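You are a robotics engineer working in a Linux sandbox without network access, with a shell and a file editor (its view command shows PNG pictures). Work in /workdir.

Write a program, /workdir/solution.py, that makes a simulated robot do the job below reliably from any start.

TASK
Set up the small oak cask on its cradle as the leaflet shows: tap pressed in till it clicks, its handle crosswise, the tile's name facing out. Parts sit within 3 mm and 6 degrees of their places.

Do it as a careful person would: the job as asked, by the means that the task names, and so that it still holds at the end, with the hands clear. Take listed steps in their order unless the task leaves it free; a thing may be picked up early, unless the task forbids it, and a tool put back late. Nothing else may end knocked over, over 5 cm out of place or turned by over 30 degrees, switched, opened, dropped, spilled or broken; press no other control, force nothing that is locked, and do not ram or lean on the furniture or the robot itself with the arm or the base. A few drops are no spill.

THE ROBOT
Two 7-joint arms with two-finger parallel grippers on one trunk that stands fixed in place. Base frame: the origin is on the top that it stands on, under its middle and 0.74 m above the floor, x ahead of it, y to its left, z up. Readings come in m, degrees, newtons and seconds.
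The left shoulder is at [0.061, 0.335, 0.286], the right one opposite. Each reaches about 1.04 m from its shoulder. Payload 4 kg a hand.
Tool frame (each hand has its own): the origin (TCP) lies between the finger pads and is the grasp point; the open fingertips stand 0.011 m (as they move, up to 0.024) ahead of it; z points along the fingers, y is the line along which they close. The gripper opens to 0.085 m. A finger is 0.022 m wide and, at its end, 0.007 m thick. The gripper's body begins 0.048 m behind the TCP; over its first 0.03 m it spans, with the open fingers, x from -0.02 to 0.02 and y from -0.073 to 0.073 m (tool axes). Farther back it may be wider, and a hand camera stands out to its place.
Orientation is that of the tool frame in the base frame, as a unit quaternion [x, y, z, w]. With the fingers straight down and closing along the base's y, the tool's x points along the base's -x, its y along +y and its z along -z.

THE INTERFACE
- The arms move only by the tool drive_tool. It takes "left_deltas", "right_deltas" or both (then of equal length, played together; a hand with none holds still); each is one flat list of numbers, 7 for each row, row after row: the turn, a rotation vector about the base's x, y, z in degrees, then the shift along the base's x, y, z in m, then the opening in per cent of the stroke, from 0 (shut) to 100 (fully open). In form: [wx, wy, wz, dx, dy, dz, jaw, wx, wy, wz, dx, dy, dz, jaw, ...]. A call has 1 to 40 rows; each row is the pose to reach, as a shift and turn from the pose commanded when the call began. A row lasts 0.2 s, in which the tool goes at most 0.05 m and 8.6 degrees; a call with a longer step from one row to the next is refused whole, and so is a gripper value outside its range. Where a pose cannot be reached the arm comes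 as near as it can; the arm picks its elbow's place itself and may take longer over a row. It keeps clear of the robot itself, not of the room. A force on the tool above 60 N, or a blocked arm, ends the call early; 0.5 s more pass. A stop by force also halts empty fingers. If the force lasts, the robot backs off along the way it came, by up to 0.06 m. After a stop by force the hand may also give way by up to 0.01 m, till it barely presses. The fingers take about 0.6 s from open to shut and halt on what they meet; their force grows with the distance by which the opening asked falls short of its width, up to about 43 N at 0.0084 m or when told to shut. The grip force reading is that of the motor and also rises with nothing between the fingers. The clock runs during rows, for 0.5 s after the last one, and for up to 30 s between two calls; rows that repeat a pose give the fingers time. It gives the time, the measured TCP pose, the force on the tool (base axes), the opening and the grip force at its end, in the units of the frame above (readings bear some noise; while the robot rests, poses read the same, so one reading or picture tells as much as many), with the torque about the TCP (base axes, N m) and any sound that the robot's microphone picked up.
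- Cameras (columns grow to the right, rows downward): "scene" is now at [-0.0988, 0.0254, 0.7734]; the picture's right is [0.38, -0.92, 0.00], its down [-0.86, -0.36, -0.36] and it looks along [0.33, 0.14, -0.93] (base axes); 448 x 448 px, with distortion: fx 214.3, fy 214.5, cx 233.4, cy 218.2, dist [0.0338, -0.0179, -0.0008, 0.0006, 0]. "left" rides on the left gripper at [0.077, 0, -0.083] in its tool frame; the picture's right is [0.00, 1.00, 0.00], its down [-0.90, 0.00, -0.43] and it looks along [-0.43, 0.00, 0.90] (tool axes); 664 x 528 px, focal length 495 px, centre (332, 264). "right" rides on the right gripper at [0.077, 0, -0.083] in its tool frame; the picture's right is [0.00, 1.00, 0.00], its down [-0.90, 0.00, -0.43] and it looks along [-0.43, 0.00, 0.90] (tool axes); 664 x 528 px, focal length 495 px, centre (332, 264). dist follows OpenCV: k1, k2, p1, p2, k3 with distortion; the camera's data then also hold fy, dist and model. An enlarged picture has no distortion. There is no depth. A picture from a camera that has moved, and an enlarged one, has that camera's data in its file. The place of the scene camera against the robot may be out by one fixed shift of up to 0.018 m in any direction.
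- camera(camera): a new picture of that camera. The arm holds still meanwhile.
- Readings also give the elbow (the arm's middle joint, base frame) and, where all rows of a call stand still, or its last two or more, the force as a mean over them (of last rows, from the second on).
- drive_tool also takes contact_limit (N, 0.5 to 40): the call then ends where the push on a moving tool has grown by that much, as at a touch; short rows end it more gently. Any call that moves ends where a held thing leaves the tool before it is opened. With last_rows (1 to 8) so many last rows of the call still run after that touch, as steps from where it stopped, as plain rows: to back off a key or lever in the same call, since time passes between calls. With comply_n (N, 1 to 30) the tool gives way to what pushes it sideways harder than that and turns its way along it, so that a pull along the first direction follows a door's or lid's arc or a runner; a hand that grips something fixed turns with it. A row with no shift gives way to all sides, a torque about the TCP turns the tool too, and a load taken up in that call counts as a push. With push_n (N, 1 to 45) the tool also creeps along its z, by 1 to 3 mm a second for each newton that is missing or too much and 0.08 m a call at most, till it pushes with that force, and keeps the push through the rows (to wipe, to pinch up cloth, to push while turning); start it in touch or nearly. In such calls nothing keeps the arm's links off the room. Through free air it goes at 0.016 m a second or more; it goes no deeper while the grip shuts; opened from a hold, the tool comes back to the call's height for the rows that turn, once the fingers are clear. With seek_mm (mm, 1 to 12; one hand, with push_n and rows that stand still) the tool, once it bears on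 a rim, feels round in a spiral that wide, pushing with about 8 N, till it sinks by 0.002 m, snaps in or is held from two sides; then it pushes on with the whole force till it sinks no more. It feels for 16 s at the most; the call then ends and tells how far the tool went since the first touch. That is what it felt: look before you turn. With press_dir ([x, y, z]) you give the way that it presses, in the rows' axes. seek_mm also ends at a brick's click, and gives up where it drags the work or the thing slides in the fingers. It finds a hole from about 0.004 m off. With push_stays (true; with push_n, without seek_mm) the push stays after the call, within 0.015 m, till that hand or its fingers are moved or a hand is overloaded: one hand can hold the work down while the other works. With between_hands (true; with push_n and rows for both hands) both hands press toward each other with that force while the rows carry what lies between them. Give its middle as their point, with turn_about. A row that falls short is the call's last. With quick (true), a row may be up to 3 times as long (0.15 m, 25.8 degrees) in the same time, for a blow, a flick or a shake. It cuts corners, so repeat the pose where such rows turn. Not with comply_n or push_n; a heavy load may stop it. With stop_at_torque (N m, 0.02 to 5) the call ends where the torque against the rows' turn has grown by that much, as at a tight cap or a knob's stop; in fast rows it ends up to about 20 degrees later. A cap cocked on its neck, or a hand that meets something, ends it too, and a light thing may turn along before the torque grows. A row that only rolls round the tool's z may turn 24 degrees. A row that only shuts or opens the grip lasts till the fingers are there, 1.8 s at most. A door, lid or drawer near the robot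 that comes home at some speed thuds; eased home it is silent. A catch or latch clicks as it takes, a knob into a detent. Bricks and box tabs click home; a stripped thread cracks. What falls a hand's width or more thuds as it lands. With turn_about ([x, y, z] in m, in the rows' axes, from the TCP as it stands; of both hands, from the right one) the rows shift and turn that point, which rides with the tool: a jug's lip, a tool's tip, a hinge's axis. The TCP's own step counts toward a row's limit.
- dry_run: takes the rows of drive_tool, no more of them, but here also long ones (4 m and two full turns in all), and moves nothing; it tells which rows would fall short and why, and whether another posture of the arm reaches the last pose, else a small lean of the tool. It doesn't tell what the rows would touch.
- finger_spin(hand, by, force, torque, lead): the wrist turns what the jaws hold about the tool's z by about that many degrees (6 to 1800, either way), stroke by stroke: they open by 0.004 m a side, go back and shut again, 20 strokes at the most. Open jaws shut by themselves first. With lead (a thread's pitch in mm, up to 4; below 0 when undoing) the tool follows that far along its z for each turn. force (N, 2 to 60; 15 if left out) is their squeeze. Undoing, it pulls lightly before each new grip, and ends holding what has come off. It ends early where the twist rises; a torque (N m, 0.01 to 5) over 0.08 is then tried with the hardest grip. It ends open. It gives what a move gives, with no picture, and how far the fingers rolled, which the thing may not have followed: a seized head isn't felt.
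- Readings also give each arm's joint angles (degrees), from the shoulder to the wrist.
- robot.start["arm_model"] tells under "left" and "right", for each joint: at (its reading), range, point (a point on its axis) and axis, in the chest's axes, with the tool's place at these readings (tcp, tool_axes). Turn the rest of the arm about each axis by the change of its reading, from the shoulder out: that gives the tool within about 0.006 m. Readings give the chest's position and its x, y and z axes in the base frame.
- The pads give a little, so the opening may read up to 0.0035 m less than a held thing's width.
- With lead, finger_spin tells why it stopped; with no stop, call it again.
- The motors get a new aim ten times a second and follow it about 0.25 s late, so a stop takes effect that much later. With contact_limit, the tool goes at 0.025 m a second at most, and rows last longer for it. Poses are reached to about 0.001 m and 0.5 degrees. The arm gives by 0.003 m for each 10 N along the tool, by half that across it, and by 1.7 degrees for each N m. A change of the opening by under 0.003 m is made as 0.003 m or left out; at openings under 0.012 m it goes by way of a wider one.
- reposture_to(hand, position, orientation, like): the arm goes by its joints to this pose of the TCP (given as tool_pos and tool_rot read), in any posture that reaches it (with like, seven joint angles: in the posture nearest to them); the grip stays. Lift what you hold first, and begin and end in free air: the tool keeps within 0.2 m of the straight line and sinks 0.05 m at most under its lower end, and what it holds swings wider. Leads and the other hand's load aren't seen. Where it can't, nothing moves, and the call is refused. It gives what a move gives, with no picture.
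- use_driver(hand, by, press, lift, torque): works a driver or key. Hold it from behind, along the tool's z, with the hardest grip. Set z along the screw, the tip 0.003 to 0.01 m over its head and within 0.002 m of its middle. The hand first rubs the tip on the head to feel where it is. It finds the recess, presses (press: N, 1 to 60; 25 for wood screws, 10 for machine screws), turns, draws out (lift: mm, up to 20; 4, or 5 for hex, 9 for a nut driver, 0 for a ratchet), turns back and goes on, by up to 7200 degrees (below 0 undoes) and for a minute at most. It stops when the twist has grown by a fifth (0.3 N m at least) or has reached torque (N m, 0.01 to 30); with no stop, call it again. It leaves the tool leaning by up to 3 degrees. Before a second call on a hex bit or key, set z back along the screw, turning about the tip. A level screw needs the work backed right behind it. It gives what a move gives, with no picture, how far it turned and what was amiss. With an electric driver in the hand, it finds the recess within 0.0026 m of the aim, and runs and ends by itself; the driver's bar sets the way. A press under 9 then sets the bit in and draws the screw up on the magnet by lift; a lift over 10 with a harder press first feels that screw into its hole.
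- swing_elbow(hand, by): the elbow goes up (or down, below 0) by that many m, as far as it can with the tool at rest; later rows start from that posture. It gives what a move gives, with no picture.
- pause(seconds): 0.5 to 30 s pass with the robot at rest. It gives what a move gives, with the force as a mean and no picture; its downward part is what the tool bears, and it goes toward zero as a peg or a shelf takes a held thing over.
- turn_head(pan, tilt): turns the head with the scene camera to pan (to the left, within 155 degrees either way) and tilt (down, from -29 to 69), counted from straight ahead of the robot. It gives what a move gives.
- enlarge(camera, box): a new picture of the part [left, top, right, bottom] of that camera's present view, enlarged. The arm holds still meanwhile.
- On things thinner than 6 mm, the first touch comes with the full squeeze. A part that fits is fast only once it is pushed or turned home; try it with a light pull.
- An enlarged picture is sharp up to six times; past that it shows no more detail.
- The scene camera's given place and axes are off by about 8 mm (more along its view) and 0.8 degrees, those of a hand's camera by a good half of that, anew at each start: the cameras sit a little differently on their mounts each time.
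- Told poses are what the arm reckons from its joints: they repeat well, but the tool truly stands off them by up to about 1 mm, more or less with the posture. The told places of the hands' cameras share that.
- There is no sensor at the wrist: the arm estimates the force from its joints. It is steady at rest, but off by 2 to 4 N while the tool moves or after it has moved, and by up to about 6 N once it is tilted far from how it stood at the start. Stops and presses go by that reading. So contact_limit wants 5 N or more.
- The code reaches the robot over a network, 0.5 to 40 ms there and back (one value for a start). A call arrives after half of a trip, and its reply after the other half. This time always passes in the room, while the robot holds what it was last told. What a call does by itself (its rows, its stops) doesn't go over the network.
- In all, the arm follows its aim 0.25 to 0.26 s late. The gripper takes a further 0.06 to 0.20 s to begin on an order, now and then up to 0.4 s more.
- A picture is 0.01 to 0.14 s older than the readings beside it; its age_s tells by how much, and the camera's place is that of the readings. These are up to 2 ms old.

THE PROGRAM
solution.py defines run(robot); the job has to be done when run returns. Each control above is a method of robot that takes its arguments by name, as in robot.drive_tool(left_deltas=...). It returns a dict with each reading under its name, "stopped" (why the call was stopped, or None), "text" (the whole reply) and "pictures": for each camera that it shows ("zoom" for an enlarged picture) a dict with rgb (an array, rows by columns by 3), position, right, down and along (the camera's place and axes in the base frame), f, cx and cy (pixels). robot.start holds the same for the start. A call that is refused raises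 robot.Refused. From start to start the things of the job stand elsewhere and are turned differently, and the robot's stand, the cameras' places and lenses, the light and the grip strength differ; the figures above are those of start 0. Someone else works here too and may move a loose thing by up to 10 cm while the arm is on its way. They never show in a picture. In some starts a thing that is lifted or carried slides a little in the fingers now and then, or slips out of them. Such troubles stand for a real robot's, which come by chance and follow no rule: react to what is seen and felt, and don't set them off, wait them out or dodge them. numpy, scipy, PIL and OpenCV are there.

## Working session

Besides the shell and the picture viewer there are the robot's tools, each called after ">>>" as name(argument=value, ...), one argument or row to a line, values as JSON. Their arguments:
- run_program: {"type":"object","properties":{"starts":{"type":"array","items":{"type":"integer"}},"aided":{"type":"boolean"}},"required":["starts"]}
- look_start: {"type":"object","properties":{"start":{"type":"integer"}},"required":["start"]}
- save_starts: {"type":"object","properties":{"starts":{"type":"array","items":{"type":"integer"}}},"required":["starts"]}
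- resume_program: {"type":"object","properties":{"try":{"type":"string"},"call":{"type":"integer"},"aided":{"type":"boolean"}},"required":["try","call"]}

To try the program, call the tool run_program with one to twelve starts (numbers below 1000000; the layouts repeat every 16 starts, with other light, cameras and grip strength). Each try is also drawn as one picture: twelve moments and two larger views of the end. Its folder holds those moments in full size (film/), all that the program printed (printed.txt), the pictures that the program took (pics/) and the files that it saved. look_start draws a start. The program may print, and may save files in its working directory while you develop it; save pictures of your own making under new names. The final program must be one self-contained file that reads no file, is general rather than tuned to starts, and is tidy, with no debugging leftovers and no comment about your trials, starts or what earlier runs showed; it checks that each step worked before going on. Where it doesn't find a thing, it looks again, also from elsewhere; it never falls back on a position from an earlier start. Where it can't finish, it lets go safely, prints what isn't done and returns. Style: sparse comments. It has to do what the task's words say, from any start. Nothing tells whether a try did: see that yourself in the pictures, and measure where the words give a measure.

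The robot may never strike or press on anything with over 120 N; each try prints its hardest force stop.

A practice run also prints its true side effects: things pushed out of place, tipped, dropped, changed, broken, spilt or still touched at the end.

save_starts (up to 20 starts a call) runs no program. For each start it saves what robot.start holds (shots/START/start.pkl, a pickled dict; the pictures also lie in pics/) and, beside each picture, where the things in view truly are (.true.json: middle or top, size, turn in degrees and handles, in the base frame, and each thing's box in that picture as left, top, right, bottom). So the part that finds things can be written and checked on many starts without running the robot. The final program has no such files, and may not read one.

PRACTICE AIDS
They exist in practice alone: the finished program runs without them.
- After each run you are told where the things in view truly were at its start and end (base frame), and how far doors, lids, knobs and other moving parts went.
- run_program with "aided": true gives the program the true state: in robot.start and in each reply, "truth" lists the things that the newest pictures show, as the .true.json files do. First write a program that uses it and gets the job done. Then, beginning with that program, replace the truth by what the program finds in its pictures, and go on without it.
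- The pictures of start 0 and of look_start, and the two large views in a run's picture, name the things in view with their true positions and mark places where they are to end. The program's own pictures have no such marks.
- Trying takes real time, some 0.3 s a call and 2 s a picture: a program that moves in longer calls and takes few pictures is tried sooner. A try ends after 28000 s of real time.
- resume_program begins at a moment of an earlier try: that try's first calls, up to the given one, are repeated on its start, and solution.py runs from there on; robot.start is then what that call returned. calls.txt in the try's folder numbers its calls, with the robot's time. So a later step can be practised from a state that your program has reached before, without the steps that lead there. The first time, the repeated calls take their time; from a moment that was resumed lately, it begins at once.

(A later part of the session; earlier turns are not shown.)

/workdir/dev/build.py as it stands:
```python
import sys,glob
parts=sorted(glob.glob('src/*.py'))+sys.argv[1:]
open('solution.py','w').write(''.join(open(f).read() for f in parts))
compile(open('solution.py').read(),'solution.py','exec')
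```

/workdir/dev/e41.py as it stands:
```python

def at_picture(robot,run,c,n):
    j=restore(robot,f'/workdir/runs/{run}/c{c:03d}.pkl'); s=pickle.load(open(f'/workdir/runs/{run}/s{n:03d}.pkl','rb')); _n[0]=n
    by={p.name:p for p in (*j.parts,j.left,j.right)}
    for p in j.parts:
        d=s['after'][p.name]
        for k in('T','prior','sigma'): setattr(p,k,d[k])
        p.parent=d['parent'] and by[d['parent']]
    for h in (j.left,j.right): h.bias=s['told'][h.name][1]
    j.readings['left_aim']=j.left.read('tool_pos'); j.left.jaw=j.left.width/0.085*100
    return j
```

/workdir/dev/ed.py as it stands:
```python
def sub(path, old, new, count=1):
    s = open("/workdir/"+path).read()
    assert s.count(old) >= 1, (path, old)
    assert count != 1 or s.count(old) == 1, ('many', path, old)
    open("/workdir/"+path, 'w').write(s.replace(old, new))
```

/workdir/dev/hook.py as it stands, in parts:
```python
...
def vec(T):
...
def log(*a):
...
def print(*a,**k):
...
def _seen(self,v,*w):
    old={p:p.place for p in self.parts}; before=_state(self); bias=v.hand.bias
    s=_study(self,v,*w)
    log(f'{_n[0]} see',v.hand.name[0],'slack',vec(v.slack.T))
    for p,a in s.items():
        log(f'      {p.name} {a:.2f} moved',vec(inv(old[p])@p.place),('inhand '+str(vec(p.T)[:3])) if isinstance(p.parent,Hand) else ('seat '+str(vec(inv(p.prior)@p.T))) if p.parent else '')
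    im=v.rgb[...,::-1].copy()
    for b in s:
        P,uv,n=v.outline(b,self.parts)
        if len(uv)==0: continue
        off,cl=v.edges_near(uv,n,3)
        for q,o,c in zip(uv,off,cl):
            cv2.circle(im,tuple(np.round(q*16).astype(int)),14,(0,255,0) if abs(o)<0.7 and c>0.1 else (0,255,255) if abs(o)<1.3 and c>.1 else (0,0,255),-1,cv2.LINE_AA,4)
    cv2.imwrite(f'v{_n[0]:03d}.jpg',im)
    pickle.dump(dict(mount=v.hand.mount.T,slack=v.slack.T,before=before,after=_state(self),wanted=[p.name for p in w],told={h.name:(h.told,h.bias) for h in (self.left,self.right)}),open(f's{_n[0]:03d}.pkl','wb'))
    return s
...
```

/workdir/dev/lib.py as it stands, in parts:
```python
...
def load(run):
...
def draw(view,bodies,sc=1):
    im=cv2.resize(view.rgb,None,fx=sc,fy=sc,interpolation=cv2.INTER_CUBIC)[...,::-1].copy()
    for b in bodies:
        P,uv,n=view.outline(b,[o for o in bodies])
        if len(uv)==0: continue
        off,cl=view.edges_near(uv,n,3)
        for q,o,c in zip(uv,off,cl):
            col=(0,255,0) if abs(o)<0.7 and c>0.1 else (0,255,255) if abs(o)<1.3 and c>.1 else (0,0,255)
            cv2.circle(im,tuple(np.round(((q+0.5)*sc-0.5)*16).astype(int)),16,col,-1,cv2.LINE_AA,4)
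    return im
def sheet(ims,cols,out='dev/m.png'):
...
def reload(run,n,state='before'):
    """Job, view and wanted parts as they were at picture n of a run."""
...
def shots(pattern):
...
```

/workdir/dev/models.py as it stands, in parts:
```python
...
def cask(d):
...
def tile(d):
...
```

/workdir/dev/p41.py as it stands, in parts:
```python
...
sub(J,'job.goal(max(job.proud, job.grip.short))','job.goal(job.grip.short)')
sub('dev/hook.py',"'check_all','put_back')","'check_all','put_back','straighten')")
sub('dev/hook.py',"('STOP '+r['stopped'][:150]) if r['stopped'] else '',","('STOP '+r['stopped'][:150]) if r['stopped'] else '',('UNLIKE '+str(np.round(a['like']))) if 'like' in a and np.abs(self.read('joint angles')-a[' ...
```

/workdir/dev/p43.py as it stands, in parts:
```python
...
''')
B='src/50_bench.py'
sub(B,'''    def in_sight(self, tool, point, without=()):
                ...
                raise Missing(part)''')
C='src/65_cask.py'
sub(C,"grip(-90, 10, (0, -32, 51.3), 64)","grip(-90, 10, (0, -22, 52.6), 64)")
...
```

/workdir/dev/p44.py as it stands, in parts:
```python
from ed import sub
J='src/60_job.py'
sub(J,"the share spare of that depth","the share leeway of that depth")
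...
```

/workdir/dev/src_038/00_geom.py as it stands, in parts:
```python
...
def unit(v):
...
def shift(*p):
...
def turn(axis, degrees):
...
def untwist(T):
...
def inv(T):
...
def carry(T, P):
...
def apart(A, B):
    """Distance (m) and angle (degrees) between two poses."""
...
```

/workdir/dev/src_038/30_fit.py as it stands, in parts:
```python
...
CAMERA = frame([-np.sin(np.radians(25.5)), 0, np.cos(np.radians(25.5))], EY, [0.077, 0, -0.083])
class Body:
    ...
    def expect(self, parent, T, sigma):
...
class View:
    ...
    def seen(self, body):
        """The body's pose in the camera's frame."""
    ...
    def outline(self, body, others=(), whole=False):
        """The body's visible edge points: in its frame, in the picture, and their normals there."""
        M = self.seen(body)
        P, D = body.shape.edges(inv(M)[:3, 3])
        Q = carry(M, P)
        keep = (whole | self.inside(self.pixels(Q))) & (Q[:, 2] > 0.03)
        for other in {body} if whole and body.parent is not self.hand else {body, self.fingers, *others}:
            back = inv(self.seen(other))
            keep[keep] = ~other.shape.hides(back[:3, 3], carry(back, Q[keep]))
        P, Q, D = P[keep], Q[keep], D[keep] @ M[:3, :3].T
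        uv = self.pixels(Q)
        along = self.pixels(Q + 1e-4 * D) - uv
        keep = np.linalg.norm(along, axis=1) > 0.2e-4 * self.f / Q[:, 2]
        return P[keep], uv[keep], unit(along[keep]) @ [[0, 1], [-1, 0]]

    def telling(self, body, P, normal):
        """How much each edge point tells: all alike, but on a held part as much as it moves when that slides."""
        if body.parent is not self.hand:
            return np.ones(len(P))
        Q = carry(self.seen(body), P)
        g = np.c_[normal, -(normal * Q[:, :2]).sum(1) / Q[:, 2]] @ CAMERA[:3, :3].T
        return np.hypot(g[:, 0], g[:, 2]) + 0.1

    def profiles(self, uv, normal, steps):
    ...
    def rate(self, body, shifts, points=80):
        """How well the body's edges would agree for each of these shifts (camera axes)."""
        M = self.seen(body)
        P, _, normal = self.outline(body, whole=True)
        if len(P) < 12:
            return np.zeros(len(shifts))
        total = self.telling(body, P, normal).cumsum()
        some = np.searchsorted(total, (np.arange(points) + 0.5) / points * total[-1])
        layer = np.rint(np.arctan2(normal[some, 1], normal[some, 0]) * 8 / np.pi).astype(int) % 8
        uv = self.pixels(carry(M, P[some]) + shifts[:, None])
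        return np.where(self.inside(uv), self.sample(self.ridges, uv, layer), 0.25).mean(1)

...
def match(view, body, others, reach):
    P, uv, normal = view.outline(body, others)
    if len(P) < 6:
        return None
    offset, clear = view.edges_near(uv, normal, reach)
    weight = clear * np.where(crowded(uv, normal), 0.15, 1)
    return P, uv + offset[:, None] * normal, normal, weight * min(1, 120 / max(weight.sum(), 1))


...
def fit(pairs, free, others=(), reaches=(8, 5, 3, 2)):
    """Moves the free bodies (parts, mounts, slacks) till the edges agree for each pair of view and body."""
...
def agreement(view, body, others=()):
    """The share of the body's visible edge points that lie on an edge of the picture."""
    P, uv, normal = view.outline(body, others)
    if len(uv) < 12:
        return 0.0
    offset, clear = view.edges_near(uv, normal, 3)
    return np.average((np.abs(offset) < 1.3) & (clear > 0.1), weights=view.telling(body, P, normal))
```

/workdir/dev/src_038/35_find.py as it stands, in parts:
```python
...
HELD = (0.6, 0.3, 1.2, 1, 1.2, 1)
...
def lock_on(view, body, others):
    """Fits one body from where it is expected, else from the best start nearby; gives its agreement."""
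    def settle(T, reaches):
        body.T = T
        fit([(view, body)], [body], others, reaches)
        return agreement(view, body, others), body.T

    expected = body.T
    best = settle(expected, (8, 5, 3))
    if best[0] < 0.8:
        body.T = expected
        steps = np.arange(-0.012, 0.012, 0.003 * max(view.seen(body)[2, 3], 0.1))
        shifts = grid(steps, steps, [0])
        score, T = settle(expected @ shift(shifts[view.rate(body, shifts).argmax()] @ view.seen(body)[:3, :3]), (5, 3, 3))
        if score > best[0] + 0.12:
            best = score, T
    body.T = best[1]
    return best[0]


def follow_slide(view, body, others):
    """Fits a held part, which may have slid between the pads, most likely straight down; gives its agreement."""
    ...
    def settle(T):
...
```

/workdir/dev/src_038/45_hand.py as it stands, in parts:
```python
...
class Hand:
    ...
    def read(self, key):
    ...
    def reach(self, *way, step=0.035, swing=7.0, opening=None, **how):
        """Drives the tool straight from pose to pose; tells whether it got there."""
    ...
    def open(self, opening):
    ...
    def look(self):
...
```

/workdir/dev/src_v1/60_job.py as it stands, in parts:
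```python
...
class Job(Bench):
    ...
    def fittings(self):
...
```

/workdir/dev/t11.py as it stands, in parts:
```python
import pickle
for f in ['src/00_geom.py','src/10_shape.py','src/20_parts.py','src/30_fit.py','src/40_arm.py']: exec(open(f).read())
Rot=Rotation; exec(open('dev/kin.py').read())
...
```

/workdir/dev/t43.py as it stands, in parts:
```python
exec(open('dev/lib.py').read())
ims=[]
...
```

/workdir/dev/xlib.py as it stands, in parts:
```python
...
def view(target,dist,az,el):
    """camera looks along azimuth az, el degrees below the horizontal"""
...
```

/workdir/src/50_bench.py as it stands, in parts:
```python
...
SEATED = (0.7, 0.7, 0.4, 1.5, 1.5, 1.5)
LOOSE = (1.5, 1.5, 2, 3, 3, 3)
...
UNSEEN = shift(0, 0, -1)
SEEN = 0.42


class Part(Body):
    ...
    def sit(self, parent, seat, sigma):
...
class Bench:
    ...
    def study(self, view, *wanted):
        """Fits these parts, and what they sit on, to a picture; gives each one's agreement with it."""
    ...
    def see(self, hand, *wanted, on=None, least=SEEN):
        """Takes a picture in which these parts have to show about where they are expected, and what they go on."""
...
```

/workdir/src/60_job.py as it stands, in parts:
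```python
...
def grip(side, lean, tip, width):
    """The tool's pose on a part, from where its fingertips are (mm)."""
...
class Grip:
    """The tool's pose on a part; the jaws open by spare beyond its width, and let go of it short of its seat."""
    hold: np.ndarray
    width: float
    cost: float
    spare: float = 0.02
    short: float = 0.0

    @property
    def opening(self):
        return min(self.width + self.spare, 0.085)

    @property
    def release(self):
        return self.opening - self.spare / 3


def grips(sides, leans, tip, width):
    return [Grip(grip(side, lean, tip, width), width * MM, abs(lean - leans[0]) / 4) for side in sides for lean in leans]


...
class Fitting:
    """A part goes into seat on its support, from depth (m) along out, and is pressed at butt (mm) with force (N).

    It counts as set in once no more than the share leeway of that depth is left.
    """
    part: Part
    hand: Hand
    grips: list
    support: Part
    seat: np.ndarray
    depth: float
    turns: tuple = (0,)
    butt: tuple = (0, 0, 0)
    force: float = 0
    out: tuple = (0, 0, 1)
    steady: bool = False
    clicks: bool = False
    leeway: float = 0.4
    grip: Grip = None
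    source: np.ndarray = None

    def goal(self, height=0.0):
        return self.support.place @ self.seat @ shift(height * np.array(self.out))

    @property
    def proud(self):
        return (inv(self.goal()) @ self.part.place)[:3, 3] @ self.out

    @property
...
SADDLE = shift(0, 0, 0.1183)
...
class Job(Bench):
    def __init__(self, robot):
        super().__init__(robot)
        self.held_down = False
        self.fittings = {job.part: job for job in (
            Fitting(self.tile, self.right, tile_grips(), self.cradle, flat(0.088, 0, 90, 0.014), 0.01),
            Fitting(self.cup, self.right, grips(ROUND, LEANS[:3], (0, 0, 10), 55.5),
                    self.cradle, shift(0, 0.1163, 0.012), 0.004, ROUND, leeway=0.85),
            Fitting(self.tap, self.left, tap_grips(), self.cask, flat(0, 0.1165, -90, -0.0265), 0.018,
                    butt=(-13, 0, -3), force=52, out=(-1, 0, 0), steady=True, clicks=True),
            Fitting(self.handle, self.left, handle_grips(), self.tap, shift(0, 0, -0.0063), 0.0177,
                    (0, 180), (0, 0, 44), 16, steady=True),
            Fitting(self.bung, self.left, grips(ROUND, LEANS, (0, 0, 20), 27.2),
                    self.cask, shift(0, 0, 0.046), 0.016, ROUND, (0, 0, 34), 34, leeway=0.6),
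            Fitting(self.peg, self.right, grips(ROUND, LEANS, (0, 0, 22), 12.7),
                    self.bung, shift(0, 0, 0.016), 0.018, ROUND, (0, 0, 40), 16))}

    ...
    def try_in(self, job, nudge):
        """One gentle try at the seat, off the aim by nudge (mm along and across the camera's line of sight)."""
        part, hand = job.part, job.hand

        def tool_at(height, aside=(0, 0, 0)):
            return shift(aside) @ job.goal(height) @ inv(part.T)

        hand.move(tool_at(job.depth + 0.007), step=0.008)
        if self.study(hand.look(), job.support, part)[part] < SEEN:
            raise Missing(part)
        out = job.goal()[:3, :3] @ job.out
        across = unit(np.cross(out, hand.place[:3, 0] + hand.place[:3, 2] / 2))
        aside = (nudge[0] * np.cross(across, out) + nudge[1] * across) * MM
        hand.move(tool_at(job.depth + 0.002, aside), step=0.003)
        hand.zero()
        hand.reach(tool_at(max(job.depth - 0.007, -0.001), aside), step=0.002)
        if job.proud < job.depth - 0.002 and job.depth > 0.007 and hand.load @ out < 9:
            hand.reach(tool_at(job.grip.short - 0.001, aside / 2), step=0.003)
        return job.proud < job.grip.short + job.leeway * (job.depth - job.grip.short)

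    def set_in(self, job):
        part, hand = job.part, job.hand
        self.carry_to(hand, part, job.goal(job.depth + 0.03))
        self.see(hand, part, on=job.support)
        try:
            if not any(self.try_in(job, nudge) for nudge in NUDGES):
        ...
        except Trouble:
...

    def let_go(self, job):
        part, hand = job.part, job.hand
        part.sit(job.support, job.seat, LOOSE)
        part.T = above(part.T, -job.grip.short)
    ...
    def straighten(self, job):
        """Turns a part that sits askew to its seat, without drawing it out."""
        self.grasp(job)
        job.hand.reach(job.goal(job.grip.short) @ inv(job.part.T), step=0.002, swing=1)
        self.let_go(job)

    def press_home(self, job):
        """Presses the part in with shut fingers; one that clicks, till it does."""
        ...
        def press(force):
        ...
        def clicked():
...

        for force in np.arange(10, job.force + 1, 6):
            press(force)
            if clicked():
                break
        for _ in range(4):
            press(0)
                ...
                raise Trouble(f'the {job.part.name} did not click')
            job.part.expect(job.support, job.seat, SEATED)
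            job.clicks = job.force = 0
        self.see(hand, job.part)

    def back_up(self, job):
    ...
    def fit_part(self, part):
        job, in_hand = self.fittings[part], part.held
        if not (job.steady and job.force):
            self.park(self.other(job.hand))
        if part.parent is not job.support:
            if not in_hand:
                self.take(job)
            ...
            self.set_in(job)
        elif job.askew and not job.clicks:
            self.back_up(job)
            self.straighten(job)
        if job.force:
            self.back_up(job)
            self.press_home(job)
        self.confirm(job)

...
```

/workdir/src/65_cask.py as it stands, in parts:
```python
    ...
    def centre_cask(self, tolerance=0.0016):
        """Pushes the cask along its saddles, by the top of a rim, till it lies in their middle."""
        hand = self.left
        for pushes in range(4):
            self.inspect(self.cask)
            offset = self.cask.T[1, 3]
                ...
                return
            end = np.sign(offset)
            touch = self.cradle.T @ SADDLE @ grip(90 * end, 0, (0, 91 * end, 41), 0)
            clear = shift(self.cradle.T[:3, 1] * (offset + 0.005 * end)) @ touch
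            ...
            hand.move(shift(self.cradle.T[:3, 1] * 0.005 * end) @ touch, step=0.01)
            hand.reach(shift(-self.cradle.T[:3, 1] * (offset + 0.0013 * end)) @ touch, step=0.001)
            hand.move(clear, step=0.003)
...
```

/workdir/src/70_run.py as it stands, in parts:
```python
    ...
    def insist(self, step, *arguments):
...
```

View /workdir/dev/m.png

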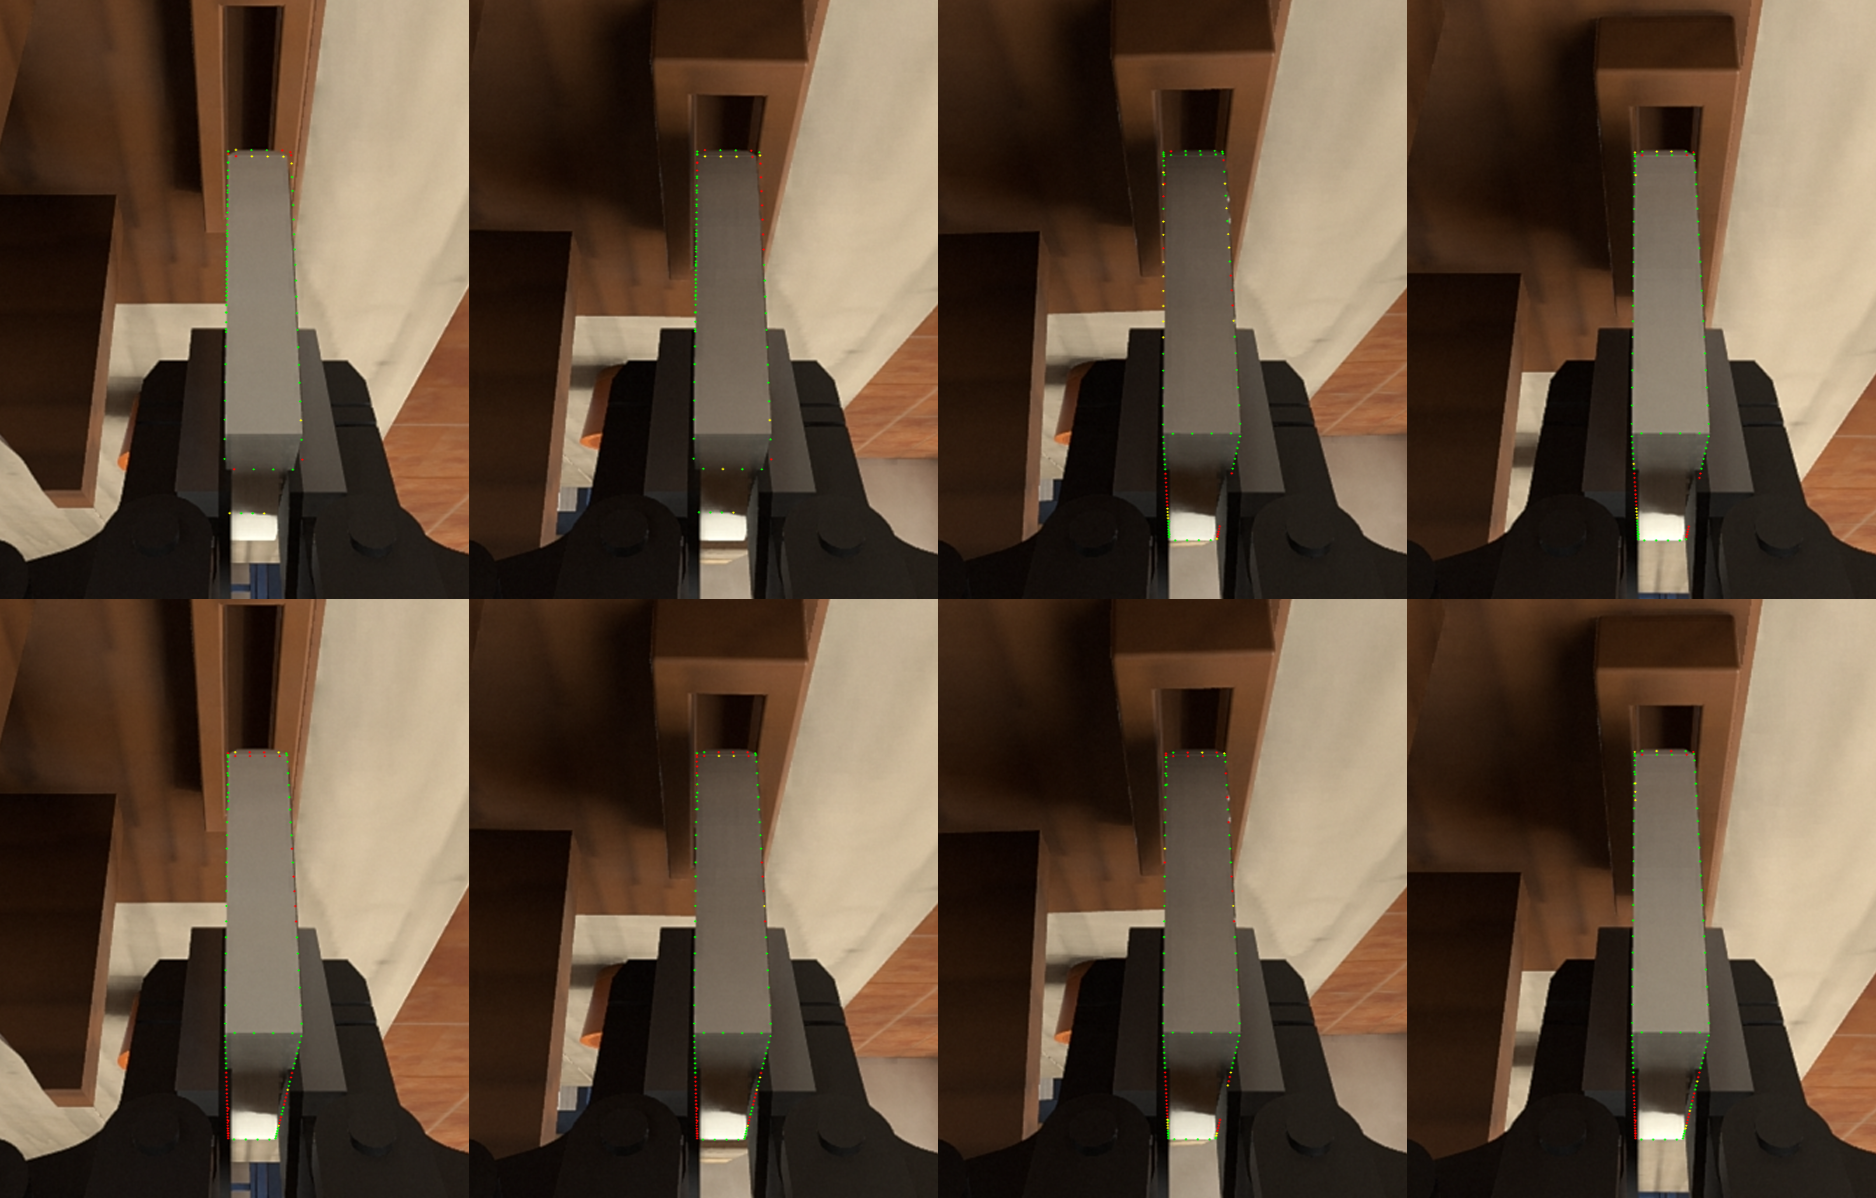

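```bash
cd /workdir && cat > dev/t44.py <<'E'
exec(open('dev/lib.py').read())
import itertools
from multiprocessing import Pool
def one(a):
    run,name,n,last=a
    j,v,w=reload(run,n); p=[q for q in j.parts if q.name==name][0]; T0=p.T
    ref=pickle.load(open(f'runs/{run}/s{last:03d}.pkl','rb'))['after'][name]['T']
    s=follow_slide(v,p,j.parts)
    return run,name,n,s,vec(inv(T0)@ref),vec(inv(ref)@p.T)
jobs=[]
for run,g in itertools.groupby(shots(sys.argv[1]),key=lambda a:a[0]):
    by={}
    for _,n,s in g:
        for name in s['wanted']:
            if name!='cask' and s['before'][name]['parent'] in('left','right'): by.setdefault(name,[]).append(n)
    jobs+=[(run,k,ns[0],ns[-1]) for k,ns in by.items()]
res=Pool(4).map(one,jobs)
pickle.dump(res,open(sys.argv[2],'wb'))
for name in sorted({r[1] for r in res}):
    R=[r for r in res if r[1]==name]; e=np.array([np.linalg.norm(r[5][:3]) for r in R]); sc=np.array([r[3] for r in R])
    print(name,len(R),'slid',sum(np.linalg.norm(r[4][:3])>2.5 for r in R),'score min/5%%/med %.2f %.2f %.2f'%tuple(np.percentile(sc,[0,5,50])),'err med/95%% %.2f %.2f'%tuple(np.percentile(e,[50,95])))
    for r in R:
        if np.linalg.norm(r[5][:3])>1.5 or np.linalg.norm(r[5][3:])>3: print('   ',r[0],r[2],'%.2f'%r[3],'ref',r[4].round(1),'err',r[5].round(1))
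E
time python3 dev/t44.py '03[689]*' /tmp/a.pkl
cat > dev/p45.py <<'E'
from ed import sub
F='src/30_fit.py'
sub(F,'''        """The body's visible edge points: in its frame, in the picture, and their normals there."""''','''        """The body's visible edge points: in its frame, in the picture, their normals there, and how much each tells.

        All tell alike, but on a held part as much as they move when that slides, and less where they crowd together.
        """''')
sub(F,'''        keep = np.linalg.norm(along, axis=1) > 0.2e-4 * self.f / Q[:, 2]
        return P[keep], uv[keep], unit(along[keep]) @ [[0, 1], [-1, 0]]

    def telling(self, body, P, normal):
        """How much each edge point tells: all alike, but on a held part as much as it moves when that slides."""
        if body.parent is not self.hand:
            return np.ones(len(P))
        Q = carry(self.seen(body), P)
        g = np.c_[normal, -(normal * Q[:, :2]).sum(1) / Q[:, 2]] @ CAMERA[:3, :3].T
        return np.hypot(g[:, 0], g[:, 2]) + 0.1
''','''        spread = np.linalg.norm(along, axis=1) * Q[:, 2] / (1e-4 * self.f)
        P, Q, uv, along, spread = (values[spread > 0.2] for values in (P, Q, uv, along, spread))
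        normal = unit(along) @ [[0, 1], [-1, 0]]
        if body.parent is not self.hand:
            return P, uv, normal, np.ones(len(P))
        g = np.c_[normal, -(normal * Q[:, :2]).sum(1) / Q[:, 2]] @ CAMERA[:3, :3].T
        return P, uv, normal, (np.hypot(g[:, 0], g[:, 2]) + 0.1) * spread
''')
sub(F,"P, _, normal = self.outline(body, whole=True)","P, _, normal, telling = self.outline(body, whole=True)")
sub(F,"total = self.telling(body, P, normal).cumsum()","total = telling.cumsum()")
sub(F,'''    P, uv, normal = view.outline(body, others)
    if len(P) < 6:''','''    P, uv, normal, _ = view.outline(body, others)
    if len(P) < 6:''')
sub(F,'''    P, uv, normal = view.outline(body, others)
    if len(uv) < 12:''','''    _, uv, normal, telling = view.outline(body, others)
    if len(uv) < 12:''')
sub(F,"weights=view.telling(body, P, normal))","weights=telling)")
sub('dev/hook.py',"P,uv,n=v.outline(b,self.parts)","P,uv,n,_=v.outline(b,self.parts)")
sub('dev/lib.py',"P,uv,n=view.outline(","P,uv,n,_=view.outline(")
E
PYTHONPATH=dev python3 dev/p45.py && python3 dev/t44.py '03[689]*' /tmp/b.pkl
```

```text
bung 33 slid 1 score min/5%/med 0.69 0.70 0.81 err med/95% 0.43 1.23
    036_start131 166 0.85 ref [ -4.5   2.9   0.2   4.3  15.  -30.2] err [  5.8  -0.2   1.6  -4.5 -15.4  30.1]
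cup 35 slid 2 score min/5%/med 0.80 0.86 0.93 err med/95% 0.29 0.57
    038_start144 49 0.89 ref [-6.1 -3.6  5.7 -9.9 13.3 -2.5] err [  7.    4.7  -3.3  10.  -13.3   2.6]
handle 35 slid 2 score min/5%/med 0.74 0.75 0.87 err med/95% 0.18 0.60
tap 35 slid 4 score min/5%/med 0.62 0.64 0.75 err med/95% 0.28 1.61
    036_start135 97 0.63 ref [ 2.5  0.3 -2.2 -0.4 -2.5  0.8] err [-1.7 -0.1  3.1  0.2  0.9 -0. ]
    038_start149 96 0.71 ref [ 0.6  0.  -1.9 -0.5 -3.  -0.1] err [-0.3 -0.   1.7  0.5  1.4  0. ]
    039_start158 98 0.69 ref [ 0.8  0.1 -2.1 -0.6 -1.4 -0.5] err [-0.4 -0.   1.5  0.2  0.7  0.1]
tile 36 slid 1 score min/5%/med 0.55 0.75 0.89 err med/95% 0.31 1.02
    036_start139 30 0.55 ref [-0.8 -0.1  0.3  0.5  3.7  1. ] err [ 0.8  0.2  0.5 -0.2 -3.3 -0.8]
    039_start152 29 0.85 ref [ 0.7 -0.3  0.2 -0.1  0.1  0.8] err [ 4.6  0.5 -0.2 -0.2 -8.1 -1.3]
vent peg 32 slid 0 score min/5%/med 0.71 0.74 0.85 err med/95% 0.52 1.68
    036_start132 195 0.83 ref [-1.  -0.2 -0.9 -0.4 -0.1  0. ] err [ 1.   0.1  1.1  0.1 -0.2 -0. ]
    036_start137 209 0.73 ref [-0.1  1.4 -1.6  0.   0.2 -0. ] err [ 0.1 -1.4  1.6 -0.1 -0.1  0. ]
    038_start148 207 0.80 ref [-1.1  0.1 -1.5  0.1 -0.2  0. ] err [ 1.2 -0.2  1.4 -0.2 -0.3 -0. ]
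bung 33 slid 1 score min/5%/med 0.70 0.71 0.80 err med/95% 0.43 1.23
    036_start131 166 0.83 ref [ -4.5   2.9   0.2   4.3  15.  -30.2] err [  5.8  -0.2   1.6  -4.5 -15.4  30.1]
cup 35 slid 2 score min/5%/med 0.76 0.86 0.93 err med/95% 0.29 0.65
    038_start144 49 0.89 ref [-6.1 -3.6  5.7 -9.9 13.3 -2.5] err [  7.    4.7  -3.3  10.  -13.3   2.6]
handle 35 slid 2 score min/5%/med 0.75 0.76 0.88 err med/95% 0.21 0.91
tap 35 slid 4 score min/5%/med 0.61 0.63 0.76 err med/95% 0.32 1.51
    036_start135 97 0.61 ref [ 2.5  0.3 -2.2 -0.4 -2.5  0.8] err [-1.7 -0.1  3.1  0.2  0.9 -0. ]
    038_start149 96 0.70 ref [ 0.6  0.  -1.9 -0.5 -3.  -0.1] err [-0.3 -0.   1.7  0.5  1.4  0. ]
tile 36 slid 1 score min/5%/med 0.49 0.75 0.90 err med/95% 0.30 0.90
    036_start139 30 0.49 ref [-0.8 -0.1  0.3  0.5  3.7  1. ] err [ 0.8  0.2  0.5 -0.2 -3.3 -0.8]
vent peg 32 slid 0 score min/5%/med 0.76 0.77 0.84 err med/95% 0.55 1.68
    036_start132 195 0.81 ref [-1.  -0.2 -0.9 -0.4 -0.1  0. ] err [ 1.   0.1  1.1  0.1 -0.2 -0. ]
    036_start137 209 0.77 ref [-0.1  1.4 -1.6  0.   0.2 -0. ] err [ 0.1 -1.4  1.6 -0.1 -0.1  0. ]
    038_start148 207 0.76 ref [-1.1  0.1 -1.5  0.1 -0.2  0. ] err [ 1.2 -0.2  1.4 -0.2 -0.3 -0. ]
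real	0m48.477s
user	1m32.612s
sys	0m2.697s
```

```bash
cd /workdir && cat > dev/t43.py <<'E'
exec(open('dev/lib.py').read())
ims=[]
j,v,w=reload('036_start139',30); T0=j.tile.T; print(vec(T0))
for n in (30,32):
    j,v,w=reload('036_start139',n,'after'); t=j.tile
    a=agreement(v,t,j.parts); ims.append(draw(v,[t],2)[100:1056,330:1000]); Ta=t.T
    t.expect(j.right,T0,HELD); fit([(v,t)],[t],j.parts,(4,3,2)); print(n,a,vec(inv(T0)@Ta),agreement(v,t,j.parts),vec(inv(T0)@t.T))
    ims.append(draw(v,[t],2)[100:1056,330:1000])
sheet([cv2.resize(i,None,fx=0.7,fy=0.7) for i in ims],4)
E
python3 dev/t43.py; python3 dev/lg.py 036_start139 26 40 | cut -c1-140
```

```text
[  0.23   0.47  40.76 179.34  -0.35  -0.91]
30 0.48618240640844046 [0.04 0.14 1.13 0.36 1.06 0.28] 0.4838757410154753 [0.01 0.13 0.71 0.3  0.46 0.19]
32 0.5685940703851341 [-0.82 -0.06  0.27  0.52  3.69  0.99] 0.5823253214453129 [0.11 0.14 0.74 0.27 0.26 0.24]
26 see r
 tile 0.65 moved [0.1 0.1 -0.0 -0.5 -0.5 0.0] seat [0.2 -0.0 0.1 -0.4 -0.6 -0.0]
 27 drive r [136.1 -73.5 54.8] F [0.8 1.1 -0.6] [0.0 -0.3 1.9] w 8.0 g 43.8
 28 drive r [136.4 -73.4 79.9] F [0.8 1.1 -0.6] [-0.3 -0.9 -0.4] w 8.0 g 44.0
== set_in tile 28
 29 drive r [373.3 220.9 93.7] F [0.8 1.1 -0.5] [-0.3 0.1 1.0] w 8.0 g 43.9
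30 see r
 tile 0.55 moved [-0.0 0.2 1.1 0.4 1.0 0.3 ] inhand [0.2 0.3 39.6]
 31 drive r [373.5 219.7 70.8] F [0.8 1.1 -0.5] [-1.3 -0.4 1.2] w 8.0 g 43.7
32 see r
 tile 0.63 moved [-0.8 -0.4 -0.7 -0.1 2.7 0.7] inhand [-0.5 0.5 40.5 ]
 33 drive r [372.6 218.1 66.7] F [0.8 1.1 -0.5] [-0.4 -0.4 0.3] w 8.0 g 43.4
 34 drive r [372.8 218.6 56.9] F [0.7 1.2 -0.5] [-0.8 -0.4 0.6] w 8.0 g 43.9
 35 drive r [372.9 219 56.1] F [0.8 1.1 -0.6] [-1.3 -2.6 7.5] w 8.0 g 43.7
 36 drive r [372.8 218.8 56 ] F [0.7 1.0 -0.5] [-1.0 -0.6 2.7] w 21.5 g 0.1
 37 drive r [372.7 216.2 95.6] F [0.7 1.0 -0.5] [-0.9 -1.0 -0.1] w 21.5 g 0.0
38 see r
 tile 0.99 moved [1.1 0.9 0.4 -0.0 -1.3 -1.2] seat [1.1 0.4 2.2 -0.0 -1.2 -1.2]
== fit_part cup 38
== take cup 38
== plan cup 38
 plan: side 58.0 60.0 lean 0.0 roll 0.0
 39 drive r [353.8 184.7 290.4] F [0.8 1.2 -0.5] [-0.9 -0.5 0.3] w 21.5 g 0.1
 40 repos r [241.3 -49.5 289.7] F [0.7 1.1 -0.5] [0.0 -0.1 0.5] w 21.5 g 0.0
```

View /workdir/dev/m.png

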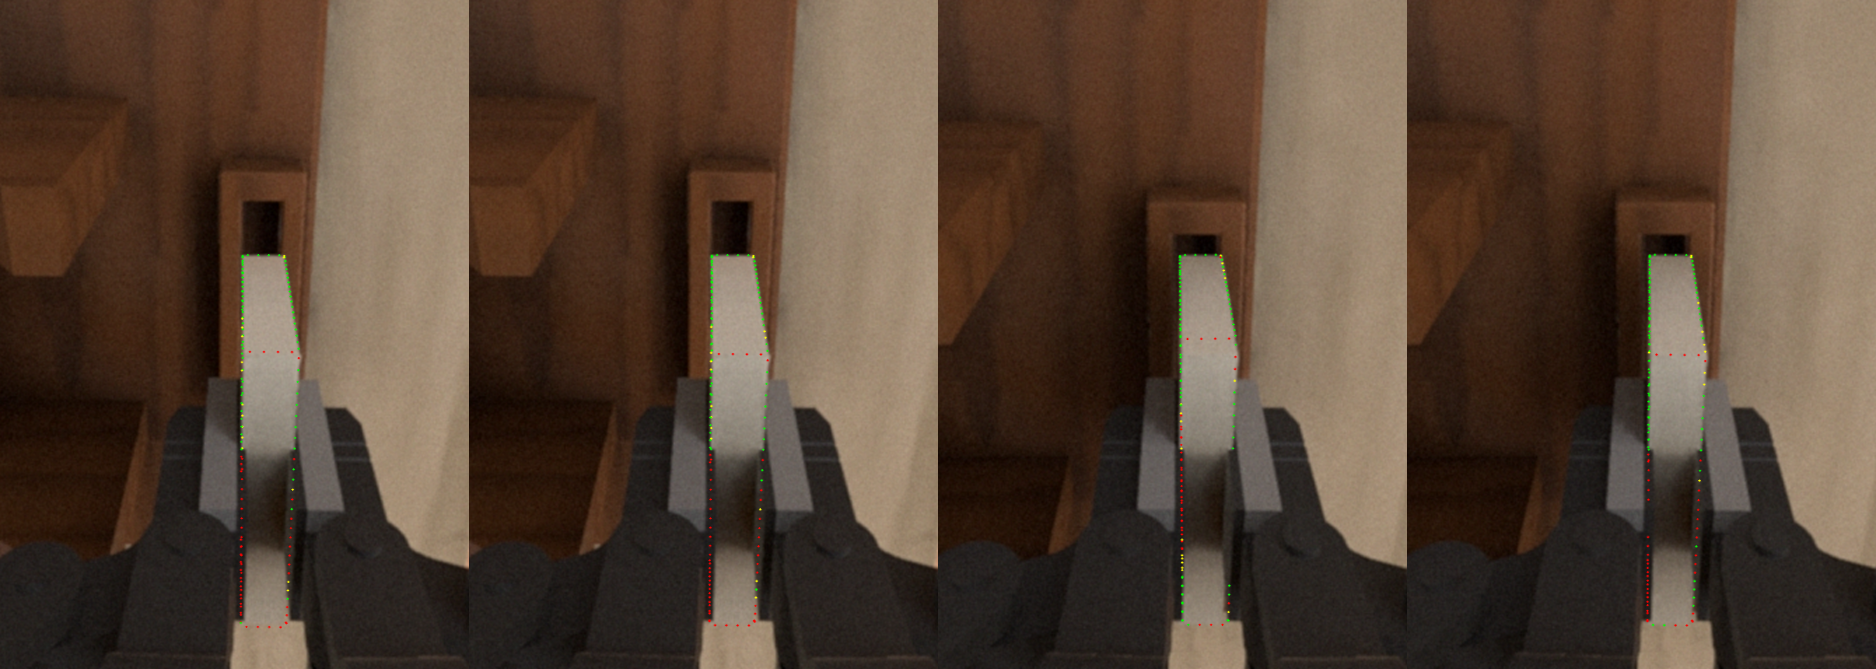

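```bash
cd /workdir && cat > dev/p46.py <<'E'
from ed import sub
J='src/60_job.py'
sub('src/50_bench.py',"SEEN = 0.42\n","SEEN, GLIMPSED = 0.42, 0.3\n")
sub(J,"job.support, part)[part] < SEEN:","job.support, part)[part] < GLIMPSED:")
sub(J,"self.see(hand, part, on=job.support)","self.see(hand, part, on=job.support, least=GLIMPSED)")
sub(J,'''    leeway: float = 0.4
''','''    leeway: float = 0.4
    play: tuple = LOOSE
    limit: float = 4
''')
sub(J,'''    It counts as set in once no more than the share leeway of that depth is left.
''','''    It counts as set in once no more than the share leeway of that depth is left, and as straight within limit (degrees).
''')
sub(J,'''    @property
    def askew(self):
        distance, degrees = apart(self.part.T, self.seat)
        return distance > 0.003 or degrees > 4
''','''    @property
    def fast(self):
        return self.clicks and not self.force

    @property
    def askew(self):
        """A part that has yet to click may droop, but must not be twisted, since it cannot be turned afterwards."""
        if self.clicks and not self.fast:
            return self.proud > 0.003 or abs(np.degrees(untwist(inv(self.seat) @ self.part.T)[3:] @ self.out)) > 3.5
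        distance, degrees = apart(self.part.T, self.seat)
        return distance > 0.003 or degrees > self.limit
''')
sub(J,"out=(-1, 0, 0), steady=True, clicks=True),","out=(-1, 0, 0), steady=True, clicks=True, play=(1.5, 1.5, 2, 8, 3, 3), limit=6),")
sub(J,"part.sit(job.support, job.seat, LOOSE)","part.sit(job.support, job.seat, job.play)")
sub(J,'''        job.hand.reach(job.goal(job.grip.short) @ inv(job.part.T), step=0.002, swing=1)
        self.let_go(job)
''','''        job.hand.reach(job.goal(job.grip.short - 0.001) @ inv(job.part.T), step=0.002, swing=1)
        self.let_go(job)
        job.limit = min(job.limit + 1, 6)
''')
sub(J,'''        for force in np.arange(10, job.force + 1, 6):
            press(force)
            if clicked():
                break
''','''        def twisted():
            return self.study(hand.look(), job.part)[job.part] > SEEN and job.askew

        for force in np.arange(10, job.force + 1, 6):
            press(force)
            if clicked() or job.clicks and force == 16 and twisted():
                break
''')
sub(J,'''            job.part.expect(job.support, job.seat, SEATED)
            job.clicks = job.force = 0
''','''            job.part.expect(job.support, job.seat, np.where(np.r_[0, 0, 0, job.out], job.play, SEATED))
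            job.force = 0
''')
sub(J,'''        elif job.askew and not job.clicks:
            self.back_up(job)
            self.straighten(job)
        if job.force:
            self.back_up(job)
            self.press_home(job)
''','''        if job.askew and not job.fast and (seated or job.clicks):
            self.back_up(job)
            self.straighten(job)
        if job.force:
            self.back_up(job)
            self.press_home(job)
''')
sub(J,'''        job, in_hand = self.fittings[part], part.held
''','''        job = self.fittings[part]
        in_hand, seated = part.held, part.parent is job.support
''')
sub(J,"        if part.parent is not job.support:\n            if not in_hand:","        if not seated:\n            if not in_hand:")
N='src/35_find.py'
sub(N,'''        score, T = settle(expected @ shift(shifts[view.rate(body, shifts).argmax()] @ view.seen(body)[:3, :3]), (5, 3, 3))
''','''        starts = [shift(shifts[view.rate(body, shifts).argmax()] @ view.seen(body)[:3, :3])]
        starts += [turn(axis, degrees) for axis in np.eye(3)[body.sigma[3:] > 0.1] for degrees in (-8, 8)]
        score, T = max((settle(expected @ start, (5, 3, 3)) for start in starts), key=itemgetter(0))
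''')
C='src/65_cask.py'
sub(C,'''        hand = self.left
        for pushes in range(4):
''','''        hand, end, give = self.left, 0, 0.0028
        for pushes in range(5):
''')
sub(C,'''            end = np.sign(offset)
''','''            give += np.clip(offset * end, -0.002, 0.002)
            end = np.sign(offset)
''')
sub(C,"(offset + 0.0013 * end)","(offset + give * end)")
E
PYTHONPATH=dev python3 dev/p46.py && cat > dev/t45.py <<'E'
exec(open('dev/lib.py').read())
import re
from multiprocessing import Pool
def one(run):
    L=open(f'runs/{run}/log.txt').read().split('\n')
    ii=[k for k,l in enumerate(L) if l.startswith('== press_home tap')]
    if not ii: return run
    i=ii[0]; ns=[int([l for l in L[:i] if ' see ' in l][-1].split()[0]),int([l for l in L[i:] if ' see ' in l][0].split()[0])]
    out=[run[-3:]]
    for n,sg in zip(ns,((1.5,1.5,2,8,3,3),(0.7,0.7,0.4,8,1.5,1.5))):
        j,v,w=reload(run,n); t=j.tap; f=j.fittings[t]; T=t.T
        t.expect(j.cask,f.seat,sg); t.T=T
        sc=j.study(v,t); out.append('| %.2f proud %.1f roll %.1f cask %.1f'%(sc[t],f.proud*1e3,vec(inv(t.prior)@t.T)[3],vec(inv(SADDLE)@j.cask.T)[4]))
    return ' '.join(out)
runs=[f.split('/')[1] for f in sorted(glob.glob(f'runs/{sys.argv[1]}/log.txt'))]
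print('\n'.join(Pool(4).map(one,runs)))
E
python3 dev/t45.py '03[689]*'
```

```text
128 | 0.79 proud 1.7 roll 0.8 cask -0.2 | 0.81 proud -0.3 roll 0.5 cask -1.1
129 | 0.80 proud 1.8 roll -0.6 cask -0.0 | 0.80 proud -0.2 roll -0.1 cask -0.9
130 | 0.78 proud 2.1 roll 0.6 cask -0.4 | 0.69 proud -0.4 roll 0.1 cask -0.5
131 | 0.89 proud 1.8 roll -2.1 cask 0.1 | 0.72 proud 0.3 roll -0.5 cask 0.2
132 | 0.85 proud 1.5 roll -1.1 cask -0.1 | 0.75 proud 0.3 roll -0.4 cask 0.2
133 | 0.84 proud 1.5 roll 0.1 cask -0.3 | 0.76 proud 0.2 roll 0.6 cask -0.5
134 | 0.83 proud 1.2 roll -0.8 cask 0.1 | 0.79 proud -0.3 roll 0.1 cask 0.4
135 | 0.78 proud 1.8 roll 0.2 cask 0.2 | 0.80 proud -0.0 roll -0.1 cask -0.2
136 | 0.77 proud 1.6 roll -2.2 cask 0.4 | 0.75 proud -0.2 roll -1.5 cask 1.0
137 | 0.81 proud 1.0 roll -0.1 cask 0.2 | 0.91 proud -0.4 roll -0.2 cask 0.1
138 | 0.78 proud 1.0 roll -2.4 cask 0.6 | 0.80 proud -0.4 roll -0.7 cask 0.2
139 | 0.86 proud 1.7 roll -0.7 cask -0.2 | 0.63 proud -0.3 roll 0.4 cask 0.5
140 | 0.81 proud 1.9 roll -0.3 cask 0.0 | 0.83 proud -0.5 roll 0.2 cask -0.0
141 | 0.81 proud 1.2 roll -0.3 cask -0.0 | 0.82 proud -0.4 roll 0.1 cask -0.1
142 | 0.84 proud 1.5 roll -2.1 cask -0.0 | 0.78 proud 0.3 roll -1.3 cask 0.9
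143 | 0.83 proud 1.4 roll -1.7 cask 0.1 | 0.73 proud 0.2 roll -0.2 cask 0.1
038_start144
145 | 0.88 proud 0.8 roll 0.5 cask 0.0 | 0.93 proud -0.5 roll 0.5 cask -0.7
146 | 0.80 proud 1.6 roll 0.0 cask -0.2 | 0.81 proud -0.5 roll 0.4 cask -0.5
147 | 0.84 proud 0.2 roll -1.0 cask -0.3 | 0.73 proud 0.1 roll -0.6 cask 0.3
148 | 0.88 proud 1.7 roll -0.3 cask -0.2 | 0.80 proud 0.3 roll 0.5 cask -0.2
149 | 0.88 proud 1.4 roll 0.3 cask 0.0 | 0.78 proud -0.2 roll 1.0 cask -0.8
150 | 0.82 proud 1.1 roll -0.6 cask 0.3 | 0.90 proud -0.3 roll -0.1 cask 0.1
151 | 0.79 proud 1.6 roll -1.0 cask 0.2 | 0.81 proud -0.0 roll 0.1 cask -0.2
152 | 0.84 proud 1.6 roll -2.0 cask 0.5 | 0.82 proud -0.5 roll -1.2 cask 1.0
153 | 0.84 proud 1.7 roll -0.7 cask 0.1 | 0.88 proud -0.3 roll -0.3 cask 0.0
154 | 0.76 proud 2.1 roll 0.3 cask -0.1 | 0.82 proud -0.2 roll 1.0 cask -1.0
155 | 0.88 proud 1.7 roll -0.7 cask -0.1 | 0.79 proud 0.2 roll -0.1 cask 0.2
156 | 0.79 proud 1.9 roll 0.3 cask -0.2 | 0.91 proud -0.5 roll 0.5 cask -0.7
157 | 0.88 proud 0.9 roll 0.4 cask -0.3 | 0.88 proud -0.1 roll 0.5 cask -0.4
158 | 0.80 proud 1.4 roll 0.4 cask -0.2 | 0.79 proud -0.3 roll 1.7 cask -0.5
159 | 0.84 proud 1.3 roll -0.5 cask -0.0 | 0.79 proud 0.4 roll -0.0 cask 0.1
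160 | 0.72 proud 2.1 roll -0.4 cask -0.1 | 0.71 proud -0.2 roll -0.2 cask -0.2
161 | 0.84 proud 0.4 roll -0.7 cask 0.1 | 0.88 proud -0.5 roll -0.1 cask 0.1
162 | 0.86 proud 0.5 roll -0.9 cask 0.1 | 0.88 proud -0.6 roll -0.3 cask 0.1
163 | 0.83 proud 4.2 roll -0.7 cask 0.2 | 0.80 proud 0.2 roll -5.5 cask 4.0
```

```bash
cd /workdir && cat > dev/e42.py <<'E'

def run(robot):
    j=at_picture(robot,'039_start163',96,119); j.tap.sit(j.cask,j.fittings[j.tap].seat,j.fittings[j.tap].play)
    j.insist(j.fit_part,j.tap); j.insist(j.fit_part,j.handle); j.insist(j.centre_cask); j.see(j.left,j.tap,j.handle)
E
python3 dev/build.py dev/hook.py dev/e41.py dev/e42.py
```

```text
(no output)
```

>>> resume_program(
  try="039_start163",
  call=119,
)

```text
start 163: the program ran to its end; ended at 363 s after 64 calls; force stops 0; side effects: none; picture: runs/042_start163/film.png
truly, at the start (base frame, m): cask cradle middle [0.356, 0.203, 0.042], turned 90.0 degrees; name tile middle [0.201, -0.063, 0.034], turned 73.0 degrees; drip cup middle [0.34, -0.105, 0.015], turned 111.0 degrees; small oak cask middle [0.164, 0.154, 0.074], turned -173.0 degrees; tap handle middle [0.196, 0.492, 0.032], turned 96.0 degrees; cask bung middle [0.19, 0.546, 0.031], turned 96.0 degrees; wooden tap middle [0.204, 0.409, 0.028], turned -174.0 degrees; tile holder middle [0.21, -0.035, 0.012], turned 73.0 degrees; cask chock middle [0.164, 0.154, 0.02], turned 97.0 degrees; tap holder middle [0.198, 0.472, 0.012], turned 96.0 degrees
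truly, at the end (base frame, m): cask cradle middle [0.356, 0.2, 0.042], turned 90.0 degrees; name tile middle [0.423, 0.167, 0.034], turned 89.0 degrees; drip cup middle [0.336, 0.285, 0.027], turned 110.0 degrees; small oak cask middle [0.335, 0.167, 0.118], turned 180.0 degrees; tap handle middle [0.336, 0.284, 0.108], turned 90.0 degrees; cask bung middle [0.188, 0.546, 0.031], turned 96.0 degrees; wooden tap middle [0.335, 0.256, 0.084], turned 180.0 degrees; tile holder middle [0.21, -0.035, 0.012], turned 73.0 degrees; cask chock middle [0.166, 0.152, 0.02], turned 96.0 degrees
```

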